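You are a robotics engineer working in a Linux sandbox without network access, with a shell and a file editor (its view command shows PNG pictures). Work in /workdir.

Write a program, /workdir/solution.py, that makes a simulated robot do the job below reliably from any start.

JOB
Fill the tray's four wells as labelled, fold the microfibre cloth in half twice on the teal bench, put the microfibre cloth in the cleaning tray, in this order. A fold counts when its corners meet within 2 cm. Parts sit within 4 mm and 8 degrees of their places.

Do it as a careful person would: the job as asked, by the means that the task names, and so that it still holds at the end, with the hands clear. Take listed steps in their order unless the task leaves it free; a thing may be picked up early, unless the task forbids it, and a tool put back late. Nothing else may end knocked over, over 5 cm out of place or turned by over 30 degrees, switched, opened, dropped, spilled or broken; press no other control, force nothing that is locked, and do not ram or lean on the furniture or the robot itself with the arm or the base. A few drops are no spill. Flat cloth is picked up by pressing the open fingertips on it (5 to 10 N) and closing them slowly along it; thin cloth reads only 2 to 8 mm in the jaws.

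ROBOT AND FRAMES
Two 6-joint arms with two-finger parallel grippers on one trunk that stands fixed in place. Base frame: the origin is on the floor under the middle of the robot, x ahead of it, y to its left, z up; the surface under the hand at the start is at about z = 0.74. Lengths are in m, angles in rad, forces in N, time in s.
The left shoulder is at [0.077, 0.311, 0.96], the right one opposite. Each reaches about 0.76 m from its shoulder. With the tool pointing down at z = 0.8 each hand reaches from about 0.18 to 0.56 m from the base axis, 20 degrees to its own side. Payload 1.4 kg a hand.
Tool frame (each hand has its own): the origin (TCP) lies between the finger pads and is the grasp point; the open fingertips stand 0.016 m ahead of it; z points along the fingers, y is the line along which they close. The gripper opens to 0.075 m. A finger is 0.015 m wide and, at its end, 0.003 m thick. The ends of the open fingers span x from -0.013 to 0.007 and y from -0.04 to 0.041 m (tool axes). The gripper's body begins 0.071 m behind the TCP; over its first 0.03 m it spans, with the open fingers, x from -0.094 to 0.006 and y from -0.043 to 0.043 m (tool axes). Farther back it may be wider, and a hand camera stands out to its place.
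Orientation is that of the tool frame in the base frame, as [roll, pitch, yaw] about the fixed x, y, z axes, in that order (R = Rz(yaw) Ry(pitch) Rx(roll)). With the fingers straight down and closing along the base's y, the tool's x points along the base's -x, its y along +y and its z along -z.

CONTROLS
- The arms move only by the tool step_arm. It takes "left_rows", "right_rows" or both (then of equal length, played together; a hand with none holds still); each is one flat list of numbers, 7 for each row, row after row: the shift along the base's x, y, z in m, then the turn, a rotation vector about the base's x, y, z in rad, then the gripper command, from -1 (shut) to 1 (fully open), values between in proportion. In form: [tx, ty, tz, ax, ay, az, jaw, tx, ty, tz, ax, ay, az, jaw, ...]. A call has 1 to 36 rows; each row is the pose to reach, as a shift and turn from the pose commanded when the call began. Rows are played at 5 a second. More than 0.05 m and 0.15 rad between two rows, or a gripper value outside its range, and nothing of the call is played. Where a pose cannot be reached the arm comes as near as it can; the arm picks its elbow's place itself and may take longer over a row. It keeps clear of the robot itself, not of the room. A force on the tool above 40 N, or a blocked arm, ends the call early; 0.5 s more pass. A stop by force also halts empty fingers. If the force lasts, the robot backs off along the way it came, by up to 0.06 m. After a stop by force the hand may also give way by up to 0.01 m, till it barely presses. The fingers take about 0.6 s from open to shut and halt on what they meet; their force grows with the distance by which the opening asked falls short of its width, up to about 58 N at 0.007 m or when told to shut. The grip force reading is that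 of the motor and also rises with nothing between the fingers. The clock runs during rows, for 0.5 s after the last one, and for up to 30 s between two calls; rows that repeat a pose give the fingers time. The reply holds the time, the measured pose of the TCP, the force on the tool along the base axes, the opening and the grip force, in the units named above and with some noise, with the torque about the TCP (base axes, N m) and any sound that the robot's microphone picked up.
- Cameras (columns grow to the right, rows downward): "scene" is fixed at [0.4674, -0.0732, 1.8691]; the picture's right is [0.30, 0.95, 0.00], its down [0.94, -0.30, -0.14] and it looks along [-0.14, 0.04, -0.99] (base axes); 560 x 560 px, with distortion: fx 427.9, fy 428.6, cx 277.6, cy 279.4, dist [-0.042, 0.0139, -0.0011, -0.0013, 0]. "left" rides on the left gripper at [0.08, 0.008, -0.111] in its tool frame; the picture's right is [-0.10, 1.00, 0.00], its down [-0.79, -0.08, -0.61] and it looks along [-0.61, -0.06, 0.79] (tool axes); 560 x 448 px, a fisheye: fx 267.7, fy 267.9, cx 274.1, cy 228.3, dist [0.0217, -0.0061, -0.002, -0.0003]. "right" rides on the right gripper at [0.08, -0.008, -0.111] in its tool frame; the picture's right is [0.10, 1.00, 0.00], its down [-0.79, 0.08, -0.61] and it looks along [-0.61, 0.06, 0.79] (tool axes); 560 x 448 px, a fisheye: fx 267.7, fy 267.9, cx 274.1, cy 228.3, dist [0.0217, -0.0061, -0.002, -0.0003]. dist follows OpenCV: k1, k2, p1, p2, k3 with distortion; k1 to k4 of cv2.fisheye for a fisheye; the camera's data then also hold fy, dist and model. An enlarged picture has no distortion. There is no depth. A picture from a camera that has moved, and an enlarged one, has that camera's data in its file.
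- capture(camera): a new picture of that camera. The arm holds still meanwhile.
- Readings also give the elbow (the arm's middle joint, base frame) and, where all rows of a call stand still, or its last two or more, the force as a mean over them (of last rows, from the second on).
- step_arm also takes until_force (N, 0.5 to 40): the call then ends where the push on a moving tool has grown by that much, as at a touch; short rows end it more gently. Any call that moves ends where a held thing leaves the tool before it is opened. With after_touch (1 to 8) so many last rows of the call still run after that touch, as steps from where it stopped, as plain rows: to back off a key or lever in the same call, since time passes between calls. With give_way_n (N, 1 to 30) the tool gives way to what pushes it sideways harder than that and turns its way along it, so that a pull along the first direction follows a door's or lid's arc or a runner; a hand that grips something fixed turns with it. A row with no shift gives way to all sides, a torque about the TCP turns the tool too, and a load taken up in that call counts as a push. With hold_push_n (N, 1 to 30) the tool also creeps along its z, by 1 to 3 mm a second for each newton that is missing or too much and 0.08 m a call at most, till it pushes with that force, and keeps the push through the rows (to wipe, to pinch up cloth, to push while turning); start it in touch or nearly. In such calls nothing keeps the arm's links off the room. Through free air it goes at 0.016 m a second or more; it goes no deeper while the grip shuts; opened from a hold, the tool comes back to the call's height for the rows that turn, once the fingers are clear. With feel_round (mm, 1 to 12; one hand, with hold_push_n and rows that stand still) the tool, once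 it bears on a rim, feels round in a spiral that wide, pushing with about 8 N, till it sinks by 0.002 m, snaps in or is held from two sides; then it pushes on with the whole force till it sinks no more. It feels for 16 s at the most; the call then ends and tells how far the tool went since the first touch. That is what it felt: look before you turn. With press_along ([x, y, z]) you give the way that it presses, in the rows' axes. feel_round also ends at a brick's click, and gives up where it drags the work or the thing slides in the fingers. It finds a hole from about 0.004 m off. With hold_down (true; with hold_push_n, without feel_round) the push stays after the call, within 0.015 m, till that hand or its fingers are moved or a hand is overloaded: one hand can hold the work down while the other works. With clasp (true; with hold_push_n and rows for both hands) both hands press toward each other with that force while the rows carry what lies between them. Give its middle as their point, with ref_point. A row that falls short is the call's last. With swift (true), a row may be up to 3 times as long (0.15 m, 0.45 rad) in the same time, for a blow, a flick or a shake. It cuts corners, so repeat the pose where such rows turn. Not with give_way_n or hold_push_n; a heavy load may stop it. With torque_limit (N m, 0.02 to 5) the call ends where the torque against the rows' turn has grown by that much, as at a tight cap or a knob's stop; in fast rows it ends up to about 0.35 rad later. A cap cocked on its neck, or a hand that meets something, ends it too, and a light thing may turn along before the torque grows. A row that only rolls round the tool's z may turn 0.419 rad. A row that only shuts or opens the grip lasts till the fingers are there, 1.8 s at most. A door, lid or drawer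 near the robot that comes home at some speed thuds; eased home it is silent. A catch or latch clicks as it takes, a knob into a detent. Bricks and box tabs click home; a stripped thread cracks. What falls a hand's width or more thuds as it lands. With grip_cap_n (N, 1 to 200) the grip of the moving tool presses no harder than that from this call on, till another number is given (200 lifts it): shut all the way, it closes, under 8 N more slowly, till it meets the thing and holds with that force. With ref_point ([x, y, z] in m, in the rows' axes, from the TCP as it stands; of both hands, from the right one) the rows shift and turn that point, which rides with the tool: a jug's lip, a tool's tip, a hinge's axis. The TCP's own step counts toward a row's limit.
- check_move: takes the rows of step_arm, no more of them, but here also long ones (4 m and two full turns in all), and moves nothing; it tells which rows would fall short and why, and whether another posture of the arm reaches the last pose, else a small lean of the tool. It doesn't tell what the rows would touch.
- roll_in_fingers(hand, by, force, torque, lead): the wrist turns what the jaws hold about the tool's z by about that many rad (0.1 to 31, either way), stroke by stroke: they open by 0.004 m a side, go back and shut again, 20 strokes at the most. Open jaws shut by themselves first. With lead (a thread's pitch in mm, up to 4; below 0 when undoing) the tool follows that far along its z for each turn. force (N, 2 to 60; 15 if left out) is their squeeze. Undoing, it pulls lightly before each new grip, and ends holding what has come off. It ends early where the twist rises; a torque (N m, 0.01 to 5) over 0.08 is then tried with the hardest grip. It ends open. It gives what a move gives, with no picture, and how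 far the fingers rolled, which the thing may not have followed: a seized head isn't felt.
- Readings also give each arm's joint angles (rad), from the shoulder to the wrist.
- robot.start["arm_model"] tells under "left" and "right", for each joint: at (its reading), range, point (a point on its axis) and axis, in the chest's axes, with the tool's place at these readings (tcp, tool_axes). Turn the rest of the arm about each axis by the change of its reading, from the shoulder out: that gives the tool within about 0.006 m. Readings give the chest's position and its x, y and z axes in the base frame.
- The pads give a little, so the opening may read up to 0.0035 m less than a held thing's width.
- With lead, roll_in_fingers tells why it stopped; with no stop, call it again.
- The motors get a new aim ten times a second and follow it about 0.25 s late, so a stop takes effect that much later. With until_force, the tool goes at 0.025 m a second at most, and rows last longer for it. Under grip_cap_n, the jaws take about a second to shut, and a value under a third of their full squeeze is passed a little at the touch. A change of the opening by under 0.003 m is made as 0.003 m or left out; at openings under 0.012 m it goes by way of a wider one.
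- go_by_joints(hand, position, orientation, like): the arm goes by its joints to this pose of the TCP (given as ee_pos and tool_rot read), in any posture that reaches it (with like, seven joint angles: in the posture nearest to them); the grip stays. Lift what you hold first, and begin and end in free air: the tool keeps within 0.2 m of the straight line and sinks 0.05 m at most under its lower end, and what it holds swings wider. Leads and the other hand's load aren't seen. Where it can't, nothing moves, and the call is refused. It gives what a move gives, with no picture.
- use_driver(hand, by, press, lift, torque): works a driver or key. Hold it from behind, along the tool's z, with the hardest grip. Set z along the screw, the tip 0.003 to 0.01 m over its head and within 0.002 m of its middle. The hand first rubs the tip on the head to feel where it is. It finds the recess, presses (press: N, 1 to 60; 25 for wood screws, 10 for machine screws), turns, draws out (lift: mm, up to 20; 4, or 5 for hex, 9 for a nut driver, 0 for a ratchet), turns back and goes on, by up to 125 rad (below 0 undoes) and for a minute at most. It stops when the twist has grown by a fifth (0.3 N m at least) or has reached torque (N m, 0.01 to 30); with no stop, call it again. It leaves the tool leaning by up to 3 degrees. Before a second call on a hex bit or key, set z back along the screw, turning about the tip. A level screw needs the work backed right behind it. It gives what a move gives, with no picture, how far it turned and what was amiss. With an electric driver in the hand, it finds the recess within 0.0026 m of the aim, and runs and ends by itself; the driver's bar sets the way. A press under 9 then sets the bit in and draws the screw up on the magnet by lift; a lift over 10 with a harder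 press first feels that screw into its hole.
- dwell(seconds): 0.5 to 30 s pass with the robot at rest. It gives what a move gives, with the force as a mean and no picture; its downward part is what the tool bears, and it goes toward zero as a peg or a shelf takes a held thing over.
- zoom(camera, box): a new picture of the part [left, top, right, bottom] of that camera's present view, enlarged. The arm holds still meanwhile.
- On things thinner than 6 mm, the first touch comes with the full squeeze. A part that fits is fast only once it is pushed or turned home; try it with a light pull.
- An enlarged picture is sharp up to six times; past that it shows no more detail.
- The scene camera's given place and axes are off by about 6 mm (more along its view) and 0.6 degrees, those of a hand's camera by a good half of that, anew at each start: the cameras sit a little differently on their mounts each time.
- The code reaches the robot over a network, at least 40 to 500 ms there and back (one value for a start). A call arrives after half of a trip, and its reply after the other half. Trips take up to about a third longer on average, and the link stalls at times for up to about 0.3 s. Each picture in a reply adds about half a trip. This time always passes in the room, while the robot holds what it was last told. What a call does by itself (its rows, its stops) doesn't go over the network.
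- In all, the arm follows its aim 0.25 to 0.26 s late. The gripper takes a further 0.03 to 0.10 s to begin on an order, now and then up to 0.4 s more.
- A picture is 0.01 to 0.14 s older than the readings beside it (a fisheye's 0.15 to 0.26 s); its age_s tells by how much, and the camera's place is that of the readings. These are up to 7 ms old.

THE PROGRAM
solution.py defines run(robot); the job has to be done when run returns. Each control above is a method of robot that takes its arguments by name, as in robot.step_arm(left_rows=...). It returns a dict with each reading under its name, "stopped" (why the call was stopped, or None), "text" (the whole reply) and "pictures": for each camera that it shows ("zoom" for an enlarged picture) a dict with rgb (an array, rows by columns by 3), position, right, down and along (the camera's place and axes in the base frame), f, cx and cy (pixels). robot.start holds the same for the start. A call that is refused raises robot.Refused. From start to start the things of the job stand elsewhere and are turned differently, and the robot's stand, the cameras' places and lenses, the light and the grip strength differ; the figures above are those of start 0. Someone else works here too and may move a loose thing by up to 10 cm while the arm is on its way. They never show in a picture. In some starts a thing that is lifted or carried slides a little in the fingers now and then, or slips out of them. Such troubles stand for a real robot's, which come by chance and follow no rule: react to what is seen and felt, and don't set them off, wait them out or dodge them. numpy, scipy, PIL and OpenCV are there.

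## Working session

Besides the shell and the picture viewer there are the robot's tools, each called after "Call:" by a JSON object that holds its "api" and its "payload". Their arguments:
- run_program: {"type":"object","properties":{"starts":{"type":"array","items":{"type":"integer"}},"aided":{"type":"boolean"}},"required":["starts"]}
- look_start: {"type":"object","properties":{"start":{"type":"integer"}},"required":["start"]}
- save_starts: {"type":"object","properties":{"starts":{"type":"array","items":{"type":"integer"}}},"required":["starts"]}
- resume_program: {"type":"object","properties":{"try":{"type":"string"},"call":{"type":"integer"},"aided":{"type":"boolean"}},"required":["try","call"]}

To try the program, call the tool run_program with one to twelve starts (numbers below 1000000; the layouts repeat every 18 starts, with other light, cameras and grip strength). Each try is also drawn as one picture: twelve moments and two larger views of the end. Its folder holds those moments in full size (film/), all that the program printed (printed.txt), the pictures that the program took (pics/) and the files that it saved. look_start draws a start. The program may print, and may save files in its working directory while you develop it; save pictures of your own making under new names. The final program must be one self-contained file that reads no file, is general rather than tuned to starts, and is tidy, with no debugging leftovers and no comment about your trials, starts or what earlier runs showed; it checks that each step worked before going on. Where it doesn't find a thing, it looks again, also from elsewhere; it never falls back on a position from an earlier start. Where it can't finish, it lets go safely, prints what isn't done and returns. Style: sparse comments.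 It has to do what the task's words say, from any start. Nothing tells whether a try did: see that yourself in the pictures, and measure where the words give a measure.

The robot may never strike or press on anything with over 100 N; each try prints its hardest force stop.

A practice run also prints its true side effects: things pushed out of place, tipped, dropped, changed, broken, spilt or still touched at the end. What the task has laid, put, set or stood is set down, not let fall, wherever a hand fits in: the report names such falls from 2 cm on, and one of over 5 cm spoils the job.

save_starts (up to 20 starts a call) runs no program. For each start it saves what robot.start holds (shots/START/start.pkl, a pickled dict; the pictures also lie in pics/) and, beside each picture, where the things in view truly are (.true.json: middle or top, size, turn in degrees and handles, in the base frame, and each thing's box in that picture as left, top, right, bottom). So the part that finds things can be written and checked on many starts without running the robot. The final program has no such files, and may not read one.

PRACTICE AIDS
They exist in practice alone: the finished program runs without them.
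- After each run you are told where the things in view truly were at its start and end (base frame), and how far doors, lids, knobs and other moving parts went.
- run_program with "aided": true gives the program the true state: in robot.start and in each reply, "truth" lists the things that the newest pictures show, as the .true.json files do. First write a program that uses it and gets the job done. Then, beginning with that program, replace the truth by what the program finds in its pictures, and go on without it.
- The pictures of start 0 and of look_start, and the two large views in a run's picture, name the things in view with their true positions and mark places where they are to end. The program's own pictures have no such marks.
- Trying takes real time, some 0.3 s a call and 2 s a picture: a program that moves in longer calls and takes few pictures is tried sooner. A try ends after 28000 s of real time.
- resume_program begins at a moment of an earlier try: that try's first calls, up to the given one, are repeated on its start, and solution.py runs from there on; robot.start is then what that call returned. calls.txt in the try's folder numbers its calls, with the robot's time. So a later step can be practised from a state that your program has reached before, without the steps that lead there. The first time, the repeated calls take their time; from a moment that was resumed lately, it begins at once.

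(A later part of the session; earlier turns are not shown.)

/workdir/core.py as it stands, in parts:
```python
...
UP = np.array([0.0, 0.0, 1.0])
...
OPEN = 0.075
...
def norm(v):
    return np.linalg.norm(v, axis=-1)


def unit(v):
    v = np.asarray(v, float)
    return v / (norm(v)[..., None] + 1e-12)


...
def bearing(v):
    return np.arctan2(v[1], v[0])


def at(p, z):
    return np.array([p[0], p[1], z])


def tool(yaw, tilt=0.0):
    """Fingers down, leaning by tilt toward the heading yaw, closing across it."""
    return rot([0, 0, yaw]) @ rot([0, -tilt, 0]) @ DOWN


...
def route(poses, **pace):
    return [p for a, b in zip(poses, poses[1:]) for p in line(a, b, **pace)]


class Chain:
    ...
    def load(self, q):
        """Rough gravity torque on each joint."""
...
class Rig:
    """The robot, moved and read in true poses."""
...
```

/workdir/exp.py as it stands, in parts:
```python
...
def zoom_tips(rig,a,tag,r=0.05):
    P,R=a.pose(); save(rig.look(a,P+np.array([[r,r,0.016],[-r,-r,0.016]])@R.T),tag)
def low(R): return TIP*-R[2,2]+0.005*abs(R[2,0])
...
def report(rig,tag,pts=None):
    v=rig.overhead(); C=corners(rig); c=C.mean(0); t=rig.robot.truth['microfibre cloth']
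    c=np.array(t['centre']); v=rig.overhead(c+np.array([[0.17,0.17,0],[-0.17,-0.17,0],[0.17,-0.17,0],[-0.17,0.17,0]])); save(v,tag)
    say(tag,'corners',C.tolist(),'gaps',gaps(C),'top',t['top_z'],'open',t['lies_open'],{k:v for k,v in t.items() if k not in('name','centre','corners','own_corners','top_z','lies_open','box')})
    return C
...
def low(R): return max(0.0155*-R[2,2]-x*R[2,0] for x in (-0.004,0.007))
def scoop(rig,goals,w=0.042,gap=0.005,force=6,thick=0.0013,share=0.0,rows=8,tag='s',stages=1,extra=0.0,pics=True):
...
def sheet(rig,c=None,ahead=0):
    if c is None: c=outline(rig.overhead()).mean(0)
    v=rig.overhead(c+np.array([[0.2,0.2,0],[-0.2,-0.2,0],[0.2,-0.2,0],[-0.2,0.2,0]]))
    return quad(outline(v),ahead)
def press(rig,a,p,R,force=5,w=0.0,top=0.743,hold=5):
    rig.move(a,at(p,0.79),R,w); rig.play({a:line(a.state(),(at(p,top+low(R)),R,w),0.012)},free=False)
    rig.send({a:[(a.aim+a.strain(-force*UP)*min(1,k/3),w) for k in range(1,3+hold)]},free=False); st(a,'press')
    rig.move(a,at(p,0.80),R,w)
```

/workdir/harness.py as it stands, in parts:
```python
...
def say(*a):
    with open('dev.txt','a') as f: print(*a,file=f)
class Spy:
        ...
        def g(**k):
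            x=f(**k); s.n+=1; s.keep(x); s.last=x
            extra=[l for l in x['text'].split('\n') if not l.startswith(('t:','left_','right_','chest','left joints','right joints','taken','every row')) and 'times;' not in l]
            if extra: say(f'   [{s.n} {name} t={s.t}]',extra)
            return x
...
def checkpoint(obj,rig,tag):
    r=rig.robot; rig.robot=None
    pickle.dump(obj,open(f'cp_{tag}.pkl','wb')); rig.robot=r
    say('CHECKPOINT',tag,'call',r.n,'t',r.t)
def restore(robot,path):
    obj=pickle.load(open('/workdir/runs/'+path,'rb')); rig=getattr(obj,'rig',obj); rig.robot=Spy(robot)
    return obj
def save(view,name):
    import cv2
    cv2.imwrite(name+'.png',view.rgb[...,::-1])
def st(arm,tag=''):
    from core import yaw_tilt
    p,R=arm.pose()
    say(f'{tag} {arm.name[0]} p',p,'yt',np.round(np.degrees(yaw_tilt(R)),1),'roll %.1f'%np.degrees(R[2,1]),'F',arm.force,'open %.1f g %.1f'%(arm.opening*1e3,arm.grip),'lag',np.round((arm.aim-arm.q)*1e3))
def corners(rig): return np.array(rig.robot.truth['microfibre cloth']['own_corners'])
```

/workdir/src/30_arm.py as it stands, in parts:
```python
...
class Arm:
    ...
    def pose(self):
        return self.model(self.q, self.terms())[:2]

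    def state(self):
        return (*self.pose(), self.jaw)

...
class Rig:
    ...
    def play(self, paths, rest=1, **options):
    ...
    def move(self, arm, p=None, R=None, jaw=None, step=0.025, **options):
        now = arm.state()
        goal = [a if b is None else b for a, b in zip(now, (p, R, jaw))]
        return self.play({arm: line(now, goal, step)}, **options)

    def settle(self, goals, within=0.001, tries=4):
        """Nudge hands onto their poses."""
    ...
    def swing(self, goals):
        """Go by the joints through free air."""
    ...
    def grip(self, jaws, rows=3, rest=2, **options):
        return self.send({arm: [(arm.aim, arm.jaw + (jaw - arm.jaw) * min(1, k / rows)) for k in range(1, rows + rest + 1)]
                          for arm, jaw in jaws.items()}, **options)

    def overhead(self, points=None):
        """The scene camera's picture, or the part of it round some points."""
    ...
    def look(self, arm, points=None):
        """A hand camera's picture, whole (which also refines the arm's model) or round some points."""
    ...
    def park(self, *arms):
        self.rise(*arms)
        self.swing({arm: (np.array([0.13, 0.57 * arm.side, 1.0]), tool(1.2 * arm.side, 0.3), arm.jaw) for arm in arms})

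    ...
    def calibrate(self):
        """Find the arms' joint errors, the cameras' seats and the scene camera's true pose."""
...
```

```bash
cd /workdir && cat src/60_sheet.py harness.py exp.py solution.py build.sh mont.py
```

```text
# ---------------------------------------------------------------- seeing the cloth

def yellow(rgb):
    r, g, b = channels(rgb)
    return (b < 0.7 * g) & (g > 0.66 * r) & (g < 1.04 * r) & (r > 35)


def cloth_mask(view):
    mask = ndimage.binary_opening(yellow(view.rgb))
    labels, count = ndimage.label(mask)
    if not count:
        return mask
    return ndimage.binary_fill_holes(labels == np.bincount(labels.ravel())[1:].argmax() + 1)


def outline(view, z=BENCH + 0.001):
    """The cloth's outline on the bench, counter-clockwise, or None."""
    mask = cloth_mask(view)
    if mask.sum() < 200:
        return None
    fine = cv2.resize(cv2.GaussianBlur(mask.astype(np.float32), (0, 0), 0.6), None, fx=2, fy=2) > 0.4
    contour = max(cv2.findContours(fine.astype(np.uint8), cv2.RETR_EXTERNAL, cv2.CHAIN_APPROX_NONE)[0], key=len)
    points = view.ground(contour[:, 0] / 2 - 0.25, z)
    return points if cv2.contourArea(points[:, :2].astype(np.float32), True) > 0 else points[::-1]


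def sharp_corner(points, outward):
    """The outline's corner that sticks out farthest in a direction."""
    i = np.argmax(points @ outward)
    ring = np.roll(points, -i, 0)
    lines = []
    for side in (ring[:len(ring) // 2], ring[:len(ring) // 2:-1]):
        reach = np.maximum.accumulate(norm(side - ring[0]))
        near = side[(reach > 0.003) & (reach < 0.016), :2]
        if len(near) < 5:
            return ring[0]
        lines.append((near.mean(0), np.linalg.svd(near - near.mean(0), full_matrices=False)[2][0]))
    (a, u), (b, v) = lines
    M = np.array([u, -v]).T
    if abs(np.linalg.det(M)) < 0.5:
        return ring[0]
    corner = at(a + u * np.linalg.solve(M, b - a)[0], ring[0, 2])
    return corner if norm(corner - ring[0]) < 0.005 else ring[0]


def quad(points, ahead=0.0):
    """Corners near left, near right, far right and far left, as seen along the heading ahead."""
    turn = np.radians(cv2.minAreaRect(points[:, :2].astype(np.float32) * 1000)[2])
    turn = ahead + wrap(4 * (turn - ahead)) / 4
    return np.array([sharp_corner(points, heading(turn + k * np.pi / 4)) for k in (3, 5, 7, 1)])


import pickle, numpy as np, time, traceback, os, glob
np.set_printoptions(precision=4,suppress=True,linewidth=200)
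def say(*a):
    with open('dev.txt','a') as f: print(*a,file=f)
class Spy:
    def __init__(s,r): s.r=r; s.start=r.start; s.Refused=r.Refused; s.n=0; s.truth={}; s.t=0; s.keep(r.start)
    def keep(s,x):
        for t in x.get('truth',[]) or []: s.truth[t['name']]=t
        s.t=x.get('t',s.t)
    def __getattr__(s,name):
        if name.startswith('__'): raise AttributeError(name)
        f=getattr(s.r,name)
        def g(**k):
            x=f(**k); s.n+=1; s.keep(x); s.last=x
            extra=[l for l in x['text'].split('\n') if not l.startswith(('t:','left_','right_','chest','left joints','right joints','taken','every row')) and 'times;' not in l]
            if extra: say(f'   [{s.n} {name} t={s.t}]',extra)
            return x
        return g
def checkpoint(obj,rig,tag):
    r=rig.robot; rig.robot=None
    pickle.dump(obj,open(f'cp_{tag}.pkl','wb')); rig.robot=r
    say('CHECKPOINT',tag,'call',r.n,'t',r.t)
def restore(robot,path):
    obj=pickle.load(open('/workdir/runs/'+path,'rb')); rig=getattr(obj,'rig',obj); rig.robot=Spy(robot)
    return obj
def save(view,name):
    import cv2
    cv2.imwrite(name+'.png',view.rgb[...,::-1])
def st(arm,tag=''):
    from core import yaw_tilt
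    p,R=arm.pose()
    say(f'{tag} {arm.name[0]} p',p,'yt',np.round(np.degrees(yaw_tilt(R)),1),'roll %.1f'%np.degrees(R[2,1]),'F',arm.force,'open %.1f g %.1f'%(arm.opening*1e3,arm.grip),'lag',np.round((arm.aim-arm.q)*1e3))
def corners(rig): return np.array(rig.robot.truth['microfibre cloth']['own_corners'])
import sys; sys.path.insert(0,'/workdir')
from core import *
from harness import *
def zoom_tips(rig,a,tag,r=0.05):
    P,R=a.pose(); save(rig.look(a,P+np.array([[r,r,0.016],[-r,-r,0.016]])@R.T),tag)
def low(R): return TIP*-R[2,2]+0.005*abs(R[2,0])
def pinch(rig,goals,w,force=7,rows=10,top=0.742,tag='p'):
    rig.play({a:line(a.state(),(at(p,0.79),R,w)) for a,(p,R) in goals.items()})
    rig.settle({a:(at(p,0.79),R) for a,(p,R) in goals.items()},0.002,2)
    rig.play({a:line(a.state(),(at(p,top+low(R)-0.001),R,w),0.012) for a,(p,R) in goals.items()},free=False)
    for a in goals: st(a,'down')
    lead={a:a.aim+a.strain(-force*UP) for a in goals}
    s=rig.send({a:[(a.aim+(lead[a]-a.aim)*k/4,w) for k in (1,2,3,4,4)] for a in goals},free=False)
    for a in goals: st(a,'press'); zoom_tips(rig,a,tag+'_0'+a.name[0])
    for _ in range(3):
        s=rig.send({a:[(lead[a],a.jaw)]*2+[(lead[a],a.jaw*(1-k/rows)) for k in range(1,rows+1)]+[(lead[a],0)]*2 for a in goals},free=False)
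        for a in goals: st(a,'pinch')
        if not s: break
        rows=5
    for a in goals: zoom_tips(rig,a,tag+'_1'+a.name[0])
def gaps(C): return np.round(norm(C[:,None]-C[None])*1e3).astype(int)[np.triu_indices(4,1)]
def report(rig,tag,pts=None):
    v=rig.overhead(); C=corners(rig); c=C.mean(0); t=rig.robot.truth['microfibre cloth']
    c=np.array(t['centre']); v=rig.overhead(c+np.array([[0.17,0.17,0],[-0.17,-0.17,0],[0.17,-0.17,0],[-0.17,0.17,0]])); save(v,tag)
    say(tag,'corners',C.tolist(),'gaps',gaps(C),'top',t['top_z'],'open',t['lies_open'],{k:v for k,v in t.items() if k not in('name','centre','corners','own_corners','top_z','lies_open','box')})
    return C
def drag(rig,goals,w,force=7,top=0.743,step=0.008):
    rig.play({a:line(a.state(),(at(p,0.79),R,w)) for a,(p,q,R) in goals.items()})
    rig.settle({a:(at(p,0.79),R) for a,(p,q,R) in goals.items()},0.002,2)
    rig.play({a:line(a.state(),(at(p,top+low(R)-0.001),R,w),0.012) for a,(p,q,R) in goals.items()},free=False)
    lead={a:a.strain(-force*UP) for a in goals}
    s=rig.send({a:[(a.aim+lead[a]*k/4,w) for k in (1,2,3,4,4)] for a in goals},free=False)
    for a in goals: st(a,'press')
    aims={}
    for a,(p,q,R) in goals.items():
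        P=a.pose()[0]; path=a.aims(line((P,R,w),(at(q,P[2]),R,w),step))
        aims[a]=[(x+lead[a]*1.3,j) for x,j in path+path[-1:]*2]
    rig.send(aims,free=False)
    for a in goals: st(a,'dragged')
    rig.play({a:line(a.state(),(at(a.pose()[0],0.81),a.pose()[1],w),0.012) for a in goals})
def sweep(rig,a,edge,inward,yaw,w=0.04,gap=0.006,force=6,thick=0.003,share=1.0,tilt=0.0,rows=10,tag='s',extra=0.0):
    R=tool(yaw,tilt); across=R[:,1]*np.sign(R[:,1]@inward)
    R=rot(np.cross(across,UP)*((thick+extra)/w))@R
    p=edge+across*(w/2-gap)
    rig.move(a,at(p,0.79),R,w); rig.settle({a:(at(p,0.79),R)},0.0015,2)
    rig.play({a:line(a.state(),(at(p,BENCH+thick/2+low(R)-0.0015),R,w),0.012)},free=False); st(a,'down')
    lead=a.strain(-force*UP)
    rig.send({a:[(a.aim+lead*k/4,w) for k in (1,2,3,4,4)]},free=False); st(a,'press'); zoom_tips(rig,a,tag+'0')
    P=a.pose()[0]; q0=a.joints(P,R,a.q); base=a.aim.copy()
    for part in ((1,rows//2+1),(rows//2+1,rows+1)):
        aims=[]
        for k in range(*part):
            s=k/rows; dq=a.joints(P+across*share*s*w/2,R,a.q)-q0
            aims.append((base+dq,w*(1-s)))
        rig.send({a:aims+aims[-1:]*2},free=False); st(a,'close'); zoom_tips(rig,a,tag+str(part[0]))
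    rig.send({a:[(a.aim,0)]*3},free=False); st(a,'shut')
def low(R): return max(0.0155*-R[2,2]-x*R[2,0] for x in (-0.004,0.007))
def scoop(rig,goals,w=0.042,gap=0.005,force=6,thick=0.0013,share=0.0,rows=8,tag='s',stages=1,extra=0.0,pics=True):
    plan={}
    for a,(edge,inward,R) in goals.items():
        across=R[:,1]*np.sign(R[:,1]@inward)
        R=rot(np.cross(across,UP)*((thick+extra)/w))@R
        plan[a]=(edge+across*(w/2-gap)-at(R[:,2],0)*TIP,R,across)
    rig.play({a:line(a.state(),(at(p,0.775),R,w)) for a,(p,R,_) in plan.items()})
    rig.settle({a:(at(p,0.775),R) for a,(p,R,_) in plan.items()},0.0015,2)
    rig.play({a:line(a.state(),(at(p,BENCH+thick/2+low(R)),R,w),0.012) for a,(p,R,_) in plan.items()},free=False)
    for a in plan: say('   off',np.round((a.pose()[0]-plan[a][0])[:2]*1e3,1))
    rig.send({a:[(a.aim+a.strain(-force*UP)*k/3,w) for k in (1,2,3,3)] for a in plan},free=False)
    base={}
    for a,(p,R,across) in plan.items():
        st(a,'press'); P=a.pose()[0]
        if pics: zoom_tips(rig,a,tag+a.name[0]+'0',0.04)
        base[a]=(a.aim.copy(),a.joints(P+across*share*w/2,R,a.q)-a.joints(P,R,a.q))
    for n,part in enumerate(np.array_split(np.arange(1,rows+1),stages)):
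        ks=list(part)+[part[-1]]*3
        s=rig.send({a:[(b+dq*k/rows,w*(1-k/rows)) for k in ks] for a,(b,dq) in base.items()},free=False)
        for _ in range(3):
            if not s: break
            k=part[-1]
            s=rig.send({a:[(b+dq*(1-a.opening/w),a.opening)]*2+[(b+dq*k/rows,w*(1-k/rows))]*4 for a,(b,dq) in base.items()},free=False)
        for a in plan:
            st(a,'close')
            if pics: zoom_tips(rig,a,tag+a.name[0]+str(n+1),0.04)
def sheet(rig,c=None,ahead=0):
    if c is None: c=outline(rig.overhead()).mean(0)
    v=rig.overhead(c+np.array([[0.2,0.2,0],[-0.2,-0.2,0],[0.2,-0.2,0],[-0.2,0.2,0]]))
    return quad(outline(v),ahead)
def press(rig,a,p,R,force=5,w=0.0,top=0.743,hold=5):
    rig.move(a,at(p,0.79),R,w); rig.play({a:line(a.state(),(at(p,top+low(R)),R,w),0.012)},free=False)
    rig.send({a:[(a.aim+a.strain(-force*UP)*min(1,k/3),w) for k in range(1,3+hold)]},free=False); st(a,'press')
    rig.move(a,at(p,0.80),R,w)
import sys; sys.path.insert(0,'/workdir')
from exp import *
def run(robot):
    rig=restore(robot,'016_start1/cp_f1.pkl')
    L,Rr=rig.arms
    report(rig,'a0'); robot.dwell(seconds=8); C=report(rig,'a1')
    rig.swing({Rr:(np.array([0.47,-0.1,0.87]),tool(0,0.2),0.0)})
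    zoom_tips(rig,Rr,'z0',0.12)
    save(rig.look(Rr,C[1]+np.array([[0.05,0.05,0],[-0.05,-0.05,0]])),'z1')
    press(rig,Rr,C[1]+[-0.005,0.012,0],tool(0,0.05)); C=report(rig,'a2')
    save(rig.look(Rr,C[1]+np.array([[0.05,0.05,0],[-0.05,-0.05,0]])),'z2')
    ey=unit(C[3]-C[2]); ex=np.cross(ey,UP); yaw=bearing(ex)
    g=C[2]-0.07*ex
    scoop(rig,{Rr:(g,ey,tool(yaw))},w=0.046,thick=0.0026)
    P=Rr.pose()[0]; t=C[3]-0.07*ex-0.035*ey
    def go(pts,**k): rig.play({Rr:route([Rr.state()]+[(at(P+(t-P)*s,z),tool(yaw+0.3*s,0.35*s),0) for s,z in pts],step=0.012)},**k); st(Rr)
    go([(0.05,0.80),(0.25,0.86)]); report(rig,'a3'); save(rig.look(Rr),'h1')
    go([(0.5,0.88),(0.7,0.86)]); report(rig,'a4'); save(rig.look(Rr),'h2')
    go([(0.9,0.81),(1.0,0.775)]); report(rig,'a5'); save(rig.look(Rr),'h3')
    rig.grip({Rr:0.025}); rig.move(Rr,Rr.pose()[0]+0.03*ey+0.01*UP,step=0.01); rig.move(Rr,Rr.pose()[0]+[-0.03,0,0.05]); save(rig.look(Rr),'h4')
    rig.park(Rr); report(rig,'a6')
#!/bin/bash
cd /workdir
cat src/[1-8]*.py > core.py
import sys
from PIL import Image, ImageDraw
def mont(files,out,cols=2,scale=1.0):
    ims=[Image.open(f).convert('RGB') for f in files]
    ims=[i.resize((int(i.width*scale),int(i.height*scale)),Image.LANCZOS) for i in ims]
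    w=max(i.width for i in ims);h=max(i.height for i in ims)
    M=Image.new('RGB',(w*cols,h*((len(ims)+cols-1)//cols)))
    d=ImageDraw.Draw(M)
    for k,i in enumerate(ims):
        M.paste(i,(w*(k%cols),h*(k//cols))); d.text((w*(k%cols)+3,h*(k//cols)+3),files[k].split('/')[-1],fill=(255,0,0))
    M.save(out)
if __name__=='__main__':
    mont(sys.argv[4:],sys.argv[1],int(sys.argv[2]),float(sys.argv[3]))
```

View /workdir/start0/pics/000_scene.png

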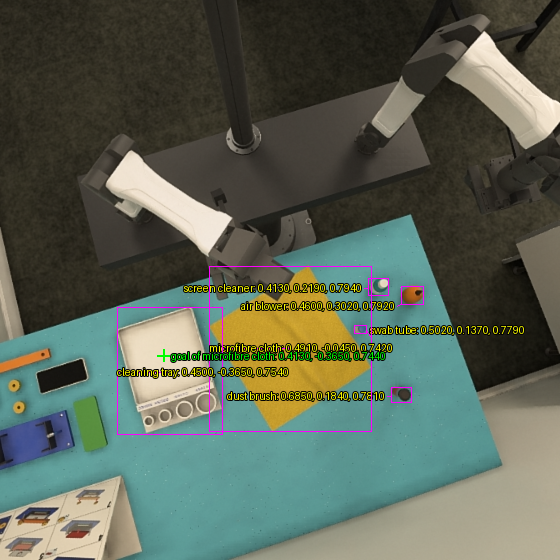

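```bash
cd /workdir && ls runs/017_start1 runs/017_start1/pics | head -80; cat runs/017_start1/dev.txt | cut -c1-400; ls tmp
```

```text
runs/017_start1:
a0.png
a1.png
a2.png
a3.png
a4.png
calls.txt
dev.txt
film
film.png
h1.png
h2.png
pics
printed.txt
solution.py
sr0.png
sr1.png
z0.png
z1.png
z2.png

runs/017_start1/pics:
091_zoom.json
091_zoom.png
092_scene.json
092_scene.png
093_zoom.json
093_zoom.png
096_scene.json
096_scene.png
097_zoom.json
097_zoom.png
099_zoom.json
099_zoom.png
100_zoom.json
100_zoom.png
107_scene.json
107_scene.png
108_zoom.json
108_zoom.png
109_zoom.json
109_zoom.png
116_zoom.json
116_zoom.png
119_zoom.json
119_zoom.png
121_scene.json
121_scene.png
122_zoom.json
122_zoom.png
123_right.json
123_right.png
125_scene.json
125_scene.png
126_zoom.json
126_zoom.png
127_right.json
127_right.png
a0 corners [[0.474, 0.209, 0.76], [0.504, -0.096, 0.757], [0.508, -0.105, 0.741], [0.477, 0.209, 0.741]] gaps [306 316  19  19 307 316] top 0.76 open 0.5 {}
a1 corners [[0.474, 0.209, 0.76], [0.504, -0.096, 0.757], [0.508, -0.105, 0.741], [0.477, 0.209, 0.741]] gaps [306 316  19  19 307 316] top 0.76 open 0.5 {}
press r p [ 0.494  -0.085   0.7589] yt [0.5 2. ] roll -0.5 F [ 3.6  1.3 11.1] open 0.0 g 40.9 lag [  7.  61.  28. -48.  25. -11.]
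a2 corners [[0.474, 0.209, 0.76], [0.508, -0.096, 0.753], [0.508, -0.105, 0.741], [0.477, 0.209, 0.741]] gaps [307 316  19  15 307 316] top 0.76 open 0.5 {}
   off [3.9 0.6]
press r p [ 0.4393 -0.0961  0.7583] yt [5.7 0.8] roll 3.4 F [-0.6  0.5  8.6] open 46.9 g 0.1 lag [ -6.  52.  23. -28.  29. -13.]
close r p [ 0.4383 -0.0933  0.7582] yt [5.8 0.5] roll 4.4 F [-0.1  1.  10.3] open 2.9 g 53.0 lag [ -6.  49.  25. -28.  48. -12.]
 r p [ 0.4325 -0.028   0.8634] yt [9.7 5.2] roll 0.2 F [-4.2 -3.8 -0.9] open 2.9 g 53.2 lag [  9.  13. -14.   9.  21.  12.]
a3 corners [[0.475, 0.195, 0.76], [0.491, -0.034, 0.864], [0.472, -0.051, 0.855], [0.479, 0.195, 0.741]] gaps [252 264  19  27 260 271] top 0.864 open 0.38 {}
 r p [0.4203 0.0912 0.868 ] yt [17.4 15. ] roll 0.6 F [-3.6 -4.8  0.3] open 2.9 g 53.0 lag [  8.  27. -15.  13.  20.   7.]
a4 corners [[0.475, 0.195, 0.76], [0.479, 0.105, 0.88], [0.46, 0.071, 0.867], [0.48, 0.195, 0.741]] gaps [150 164  20  41 166 178] top 0.88 open 0.26 {}
a.png
b.png
chk.py
chk2.py
chk3.py
col.py
fit.py
g.py
k.py
kp.py
l.py
loc_004_start14.pkl
loc_004_start2.pkl
loc_004_start3.pkl
m0.png
m1.png
o.txt
```

```bash
cd /workdir/runs/017_start1 && python /workdir/mont.py /workdir/tmp/a.png 4 0.6 a2.png a3.png a4.png h1.png h2.png sr1.png z1.png z2.png
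```

```text
(no output)
```

View /workdir/tmp/a.png

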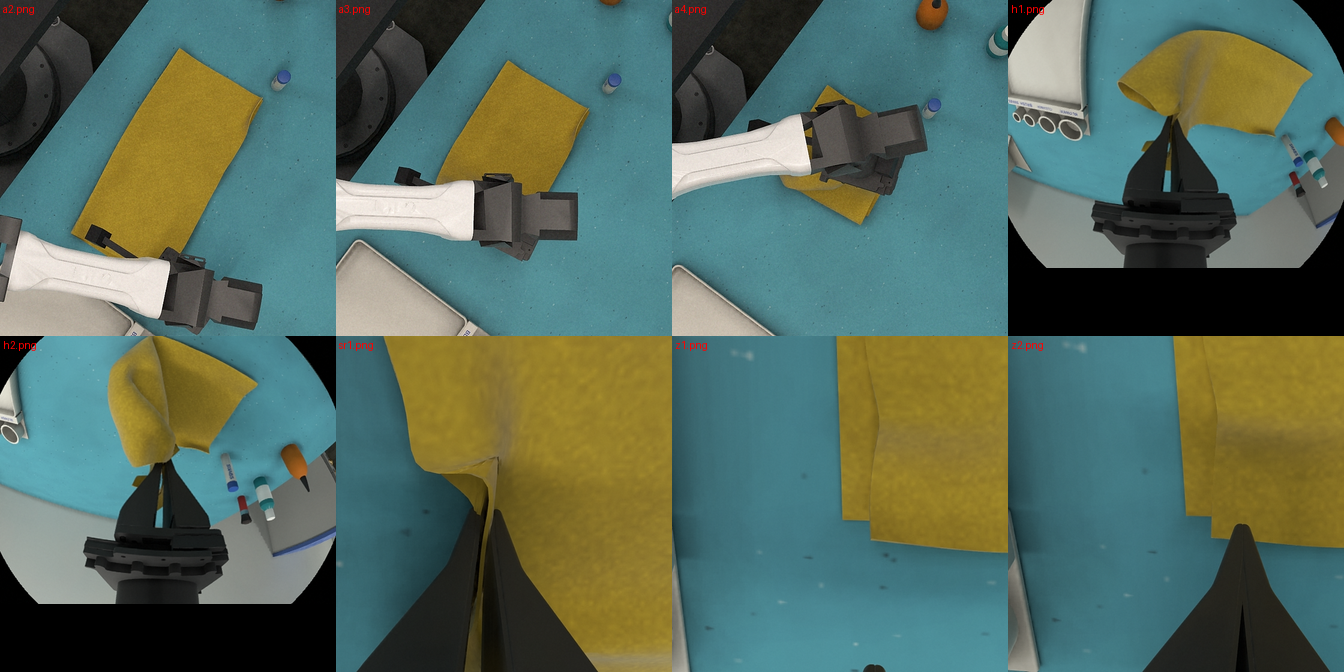

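```bash
cd /workdir && cat > solution.py <<'EOF'
import sys; sys.path.insert(0,'/workdir')
from exp import *
def run(robot):
    rig=restore(robot,'016_start1/cp_f1.pkl')
    L,Rr=rig.arms
    def cz(tag):
        rig.overhead(); C=corners(rig); say(tag,C.tolist(),rig.robot.truth['microfibre cloth']['top_z']); return C
    C=cz('a0')
    ey=unit(C[3]-C[2]); ex=np.cross(ey,UP); yaw=bearing(ex)
    rig.swing({Rr:(np.array([0.47,-0.1,0.87]),tool(0,0.2),0.0)})
    for k,(dx,dy) in enumerate([(-0.028,0.015),(-0.014,0.02),(-0.014,0.05),(-0.014,0.08),(-0.004,0.02)]):
        press(rig,Rr,C[1]+dx*ex+dy*ey,tool(yaw,0.2),force=8,hold=15); cz('p%d'%k)
    rig.move(Rr,at(C[1]-0.15*ey-0.02*ex,0.80),tool(-1.3,0.0),0.075)
    save(rig.look(Rr),'side0')
    rig.swing({L:(np.array([0.42,0.2,0.87]),tool(0,0.2),0.0)})
    R=tool(yaw,0.1)
    for k,dy in enumerate([0.012,0.04,0.07]):
        p=C[0]-dy*ey
        rig.move(L,at(p-0.06*ex,0.78),R); rig.move(L,at(p-0.06*ex,0.744+low(R)),R); rig.settle({L:(at(p-0.06*ex,0.744+low(R)),R)}); st(L)
        rig.move(L,at(p+0.0*ex,0.744+low(R)),R,step=0.005); st(L); rig.move(L,at(p,0.79)); cz('s%d'%k)
    rig.park(L,Rr); report(rig,'a6')
EOF
```

```text
(no output)
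```

Call:
{"api": "resume_program", "payload": {"try": "016_start1", "call": 71, "aided": true}}

```text
start 1: the program ran to its end; ended at 270 s after 61 calls; force stops 0; side effects: none; picture: runs/018_start1/film.png
truly, at the start (base frame, m): air blower middle [0.397, 0.367, 0.792], turned -165.0 degrees; screen cleaner middle [0.509, 0.387, 0.794], turned -177.0 degrees; dust brush middle [0.598, 0.407, 0.781], turned 33.0 degrees; swab tube middle [0.481, 0.241, 0.779], turned -53.0 degrees; microfibre cloth middle [0.521, 0.056, 0.742], its own corners [[0.339, 0.185, 0.741], [0.389, -0.124, 0.741], [0.703, -0.069, 0.741], [0.652, 0.231, 0.741]], 99% lying open; teal bench top [0.598, -0.275, 0.74], turned -90.0 degrees; tray top [0.413, -0.265, 0.744], turned -90.0 degrees; cleaning tray middle [0.45, -0.265, 0.754], turned -90.0 degrees
truly, at the end (base frame, m): air blower middle [0.397, 0.367, 0.792], turned -165.0 degrees; screen cleaner middle [0.509, 0.387, 0.794], turned -177.0 degrees; dust brush middle [0.598, 0.407, 0.781], turned 33.0 degrees; swab tube middle [0.481, 0.241, 0.779], turned -53.0 degrees; microfibre cloth middle [0.423, 0.049, 0.742], its own corners [[0.484, 0.212, 0.754], [0.507, -0.097, 0.755], [0.507, -0.106, 0.741], [0.483, 0.209, 0.741]], 51% lying open; teal bench top [0.598, -0.275, 0.74], turned -90.0 degrees; tray top [0.413, -0.265, 0.744], turned -90.0 degrees; bridge bar middle [0.314, -0.665, 0.745], turned -90.0 degrees; thumb nut middle [0.37, -0.665, 0.747], turned 0.0 degrees; white phone middle [0.383, -0.54, 0.745], turned -90.0 degrees; thumb nut middle [0.428, -0.665, 0.747], turned 0.0 degrees; pressure plate middle [0.383, -0.79, 0.748], turned -90.0 degrees
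```

```bash
cd /workdir/runs/018_start1 && cut -c1-200 dev.txt; python /workdir/mont.py /workdir/tmp/a.png 2 0.9 side0.png a6.png
```

```text
a0 [[0.474, 0.209, 0.76], [0.504, -0.096, 0.757], [0.508, -0.105, 0.741], [0.477, 0.209, 0.741]] 0.76
press r p [ 0.4717 -0.0855  0.759 ] yt [ 5.4 10.8] roll -0.3 F [-0.1  0.2 12.9] open 0.0 g 40.7 lag [ -6.  72.  37. -26.  20.  11.]
p0 [[0.474, 0.209, 0.76], [0.505, -0.095, 0.758], [0.508, -0.105, 0.741], [0.477, 0.209, 0.741]] 0.76
press r p [ 0.4846 -0.0775  0.7591] yt [ 5.8 11. ] roll -0.2 F [ 0.2 -0.6 13.5] open 0.0 g 40.9 lag [  7.  75.  34. -21. -18.  16.]
p1 [[0.474, 0.209, 0.76], [0.506, -0.096, 0.757], [0.507, -0.106, 0.741], [0.477, 0.209, 0.741]] 0.76
press r p [ 0.4869 -0.0471  0.7595] yt [ 5.5 12.1] roll 0.5 F [-1.1 -0.4 12.2] open 0.0 g 41.0 lag [ -6.  73.  35.  -3. -12.  18.]
p2 [[0.474, 0.209, 0.76], [0.505, -0.096, 0.757], [0.507, -0.106, 0.741], [0.477, 0.209, 0.741]] 0.76
press r p [ 0.4809 -0.0197  0.7594] yt [ 5.4 11. ] roll 0.4 F [ 2.4  1.9 14.3] open 0.0 g 40.4 lag [ -4.  81.  35. -17.  -5. -14.]
p3 [[0.474, 0.209, 0.76], [0.505, -0.096, 0.757], [0.507, -0.106, 0.741], [0.477, 0.209, 0.741]] 0.76
press r p [ 0.4971 -0.0752  0.7597] yt [ 5.9 11.7] roll -0.0 F [ 0.8  0.2 10.4] open 0.0 g 40.4 lag [  7.  59.  34.  -3.  18. -13.]
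p4 [[0.474, 0.209, 0.76], [0.507, -0.097, 0.755], [0.506, -0.106, 0.741], [0.477, 0.209, 0.741]] 0.76
 l p [0.4191 0.1903 0.7619] yt [5.5 6.1] roll -0.2 F [-3.9  0.3  1.1] open 0.0 g 40.8 lag [ -7.  22. -11.  17.  19. -14.]
 l p [0.4742 0.1968 0.7612] yt [5.7 5.9] roll -0.1 F [-5.   0.1  0.1] open 0.0 g 39.9 lag [ -8.  31. -26.  26. -18. -18.]
s0 [[0.479, 0.212, 0.755], [0.507, -0.097, 0.755], [0.506, -0.106, 0.741], [0.477, 0.21, 0.741]] 0.757
 l p [0.4172 0.1634 0.7582] yt [5.8 5.6] roll -0.1 F [ 0.1 -1.5  3.5] open 0.0 g 40.7 lag [ -8.  22.  24. -19.  20. -20.]
 l p [0.4778 0.1698 0.7616] yt [5.3 5.8] roll -0.0 F [-5.3  0.8  0.6] open 0.0 g 40.7 lag [ -8.  28. -19.  21. -19. -13.]
s1 [[0.485, 0.212, 0.754], [0.507, -0.097, 0.755], [0.507, -0.106, 0.741], [0.483, 0.209, 0.741]] 0.758
 l p [0.4239 0.1324 0.7614] yt [6. 6.] roll -0.1 F [-1.  -0.1 -1. ] open 0.0 g 41.2 lag [ -7. -26. -11. -27. -20.  11.]
 l p [0.4811 0.1411 0.7609] yt [5.7 6. ] roll 0.3 F [-5.2  2.3  1.1] open 0.0 g 41.1 lag [ -6.  27. -19.  18.  12. -16.]
s2 [[0.484, 0.212, 0.754], [0.507, -0.097, 0.755], [0.507, -0.106, 0.741], [0.483, 0.209, 0.741]] 0.757
a6 corners [[0.484, 0.212, 0.754], [0.507, -0.097, 0.755], [0.507, -0.106, 0.741], [0.483, 0.209, 0.741]] gaps [310 319  13  17 307 316] top 0.757 open 0.51 {}
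```

View /workdir/tmp/a.png

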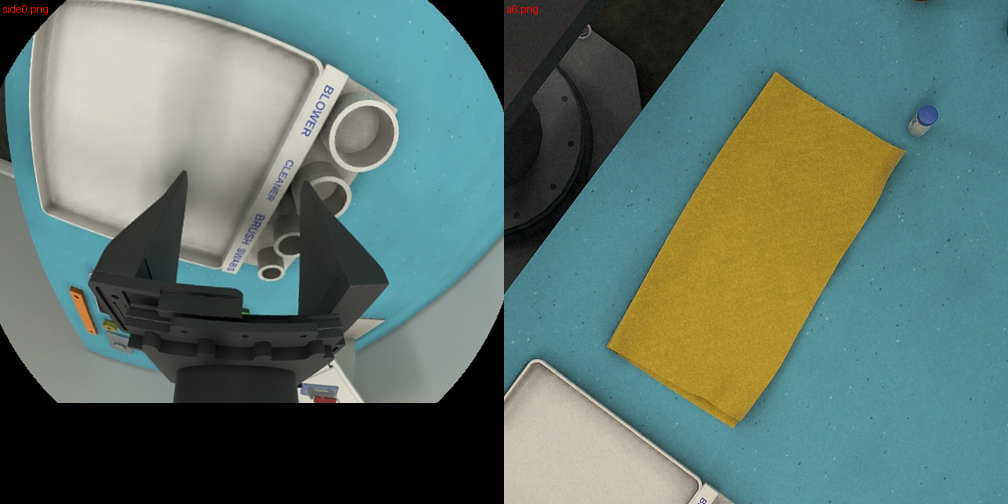

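```bash
cd /workdir && cat runs/016_start1/solution.py; cut -c1-220 runs/016_start1/dev.txt | tail -32; python - <<'EOF'
import pickle
s=pickle.load(open('shots/0/start.pkl','rb'))
import numpy as np
for a in ('left','right'): print(np.round(s['arm_model'][a]['range'],2).tolist())
EOF
```

```text
import sys; sys.path.insert(0,'/workdir')
from exp import *
def run(robot):
    rig=restore(robot,'014_start1/cp_cal.pkl')
    L,Rr=rig.arms
    nl,nr,fr,fl=sheet(rig)
    ey=unit(nl-nr); ex=np.cross(ey,UP); yaw=bearing(ex)
    G={L:(nl-0.018*ey,ex,tool(yaw-np.pi/2)),Rr:(nr+0.018*ey,ex,tool(yaw+np.pi/2))}
    rig.swing({a:(at(g[0],0.89),g[2],0.042) for a,g in G.items()})
    scoop(rig,G)
    d=norm(L.pose()[0]-Rr.pose()[0])
    def go(pts,step=0.02,yc=0.035,**k):
        return rig.play({a:route([a.state()]+[(np.array([x,yc+a.side*d/2,z]),tool(-a.side*np.pi/2,0.1),0) for x,z in pts],step=step) for a in G},**k)
    rig.play({a:line(a.state(),(at(a.pose()[0],0.79),a.pose()[1],0),0.012) for a in G})
    go([(0.27,0.88)]); C=report(rig,'a2')
    for a in G: st(a,'hang'); save(rig.look(a),'h'+a.name[0])
    checkpoint(rig,rig,'hang')
    xf=(C[2,0]+C[3,0])/2; yc=(C[2,1]+C[3,1])/2
    go([(xf-0.15,0.875),(xf-0.09,0.83),(xf-0.035,0.78),(xf-0.03,0.767)],0.012,yc); report(rig,'a3')
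    for a in G: st(a,'laid'); zoom_tips(rig,a,'l'+a.name[0])
    rig.grip({a:0.02 for a in G})
    for a in G: zoom_tips(rig,a,'o'+a.name[0])
    rig.play({a:route([a.state(),(at(a.pose()[0],0.777)+[0.03,0,0],a.pose()[1],0.02),(at(a.pose()[0],0.82)+[0.02,0,0],a.pose()[1],0.02)],step=0.01) for a in G})
    for a in G: zoom_tips(rig,a,'r'+a.name[0],0.08)
    rig.park(*G); report(rig,'a4')
    checkpoint(rig,rig,'f1')
   off [-2.4  0.3]
   off [-4.  -2.6]
press l p [0.3553 0.1699 0.7556] yt [-80.8  -0.5] roll 1.7 F [0.4 0.5 7.7] open 42.0 g 0.1 lag [  4.  42.  21. -30.  -4.  12.]
press r p [ 0.3974 -0.1059  0.7566] yt [99.3 -0.3] roll -1.0 F [ 0.  -0.7 11.8] open 41.8 g 0.1 lag [  9.  58.  27. -39. -46. -14.]
close l p [0.361  0.1707 0.7559] yt [-80.5  -0.9] roll 3.4 F [-0.5  0.1  9.5] open 5.0 g 6.7 lag [  3.  41.  21. -11. -28.   8.]
close r p [ 0.4078 -0.1022  0.7569] yt [99.8 -0.3] roll -3.8 F [ 0.6 -0.6 11. ] open 2.2 g 52.5 lag [  8.  58.  26.   5. -68.  -6.]
a2 corners [[0.271, 0.186, 0.863], [0.268, -0.114, 0.861], [0.508, -0.105, 0.741], [0.477, 0.209, 0.741]] gaps [300 395 241 268 403 316] top 0.881 open 0.78 {}
hang l p [0.2706 0.1727 0.8808] yt [-89.7   5.9] roll 0.5 F [ 3.6 -2.  -0.2] open 2.2 g 53.0 lag [  8. -24.  19.  26. -22. -22.]
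hang r p [ 0.2667 -0.1032  0.8795] yt [91.   5.4] roll 0.1 F [2.5 2.2 0.4] open 2.2 g 53.2 lag [  4. -29.  16.  19. -24.  21.]
CHECKPOINT hang call 20 t 97.2
a3 corners [[0.461, 0.203, 0.75], [0.465, -0.093, 0.754], [0.508, -0.105, 0.741], [0.477, 0.209, 0.741]] gaps [296 312  19  46 303 316] top 0.772 open 0.49 {}
laid l p [0.4625 0.1903 0.7676] yt [-90.2   5.7] roll -0.3 F [-3.9  0.9  1.8] open 2.2 g 52.7 lag [ -7.  20. -15. -27. -19. -17.]
laid r p [ 0.465  -0.0822  0.7723] yt [90.3  6.4] roll -0.6 F [-5.  -3.2  0.5] open 2.2 g 53.3 lag [ -7.  26. -15. -23. -18.  -9.]
a4 corners [[0.474, 0.209, 0.76], [0.504, -0.096, 0.757], [0.508, -0.105, 0.741], [0.477, 0.209, 0.741]] gaps [306 316  19  19 307 316] top 0.76 open 0.5 {}
CHECKPOINT f1 call 36 t 134.2
[[-2.58, 3.02], [-1.54, 2.06], [0.0, 0.0], [0.03, 3.05], [-1.54, 1.54], [0.03, 3.11], [-2.06, 2.06]]
[[-2.58, 3.02], [-1.54, 2.06], [0.0, 0.0], [0.03, 3.05], [-1.54, 1.54], [0.03, 3.11], [-2.06, 2.06]]
```

```bash
cd /workdir && cat >> exp.py <<'EOF'
def variant():
    return int(os.getcwd().split('start')[-1])//18
def side_view(rig,a,c,tag):
    p=np.array([c[0]-0.02,c[1]+a.side*0.24,0.86]); R=tool(-a.side*np.pi/2,0.85)
    try: rig.swing({a:(p,R,OPEN)}); save(rig.look(a),tag)
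    except Trouble as e: say(e)
EOF
cat > solution.py <<'EOF'
import sys; sys.path.insert(0,'/workdir')
from exp import *
def run(robot):
    rig=Rig(Spy(robot)); rig.calibrate(); rig.park(*rig.arms)
    inset,mode,w={1:(0.06,0,0.042),2:(0.095,0,0.042),3:(0.06,1,0.042),4:(0.06,0,0.034),5:(0.06,0,0.06),6:(0.095,1,0.034)}[variant()]
    say('variant',inset,mode,w)
    L,Rr=rig.arms
    nl,nr,fr,fl=sheet(rig)
    ey=unit(nl-nr); ex=np.cross(ey,UP); yaw=bearing(ex); tilt=0.2 if inset<0.07 else 0.36
    G={L:(nl-inset*ey,ex,tool(yaw-np.pi/2,tilt)),Rr:(nr+inset*ey,ex,tool(yaw+np.pi/2,tilt))}
    rig.swing({a:(at(g[0],0.89),g[2],0.042) for a,g in G.items()})
    scoop(rig,G,w=w)
    d=norm(L.pose()[0]-Rr.pose()[0]); m=(L.pose()[0]+Rr.pose()[0])/2
    def go(pts,step=0.015,jaw=0,**k):
        return rig.play({a:route([a.state()]+[(at(m+x*ex+a.side*d/2*ey,z),G[a][2],jaw) for x,z in pts],step=step) for a in G},**k)
    go([(0,0.79),(-0.09,0.88)]); C=report(rig,'a2')
    far=(C[2]+C[3])/2; ey=unit(C[3]-C[2]); ex=np.cross(ey,UP); m=far-(w-0.005)*ex
    if mode==0:
        go([(-0.12,0.875),(-0.06,0.83),(-0.01,0.785),(0,0.767)],0.012); report(rig,'a3')
        for a in G: zoom_tips(rig,a,'l'+a.name[0])
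        rig.grip({a:0.02 for a in G})
        go([(0.03,0.775),(0.05,0.78),(0.05,0.82)],0.008,0.02)
    else:
        go([(-0.12,0.875),(-0.06,0.84),(-0.025,0.81)],0.012); report(rig,'a3')
        for a in G: zoom_tips(rig,a,'l'+a.name[0])
        rig.grip({a:0.02 for a in G})
        go([(0.01,0.795),(0.05,0.78),(0.06,0.82)],0.008,0.02)
    rig.park(*G); C=report(rig,'a4')
    checkpoint(rig,rig,'f1')
    side_view(rig,Rr,C[2],'sv')
EOF
```

```text
(no output)
```

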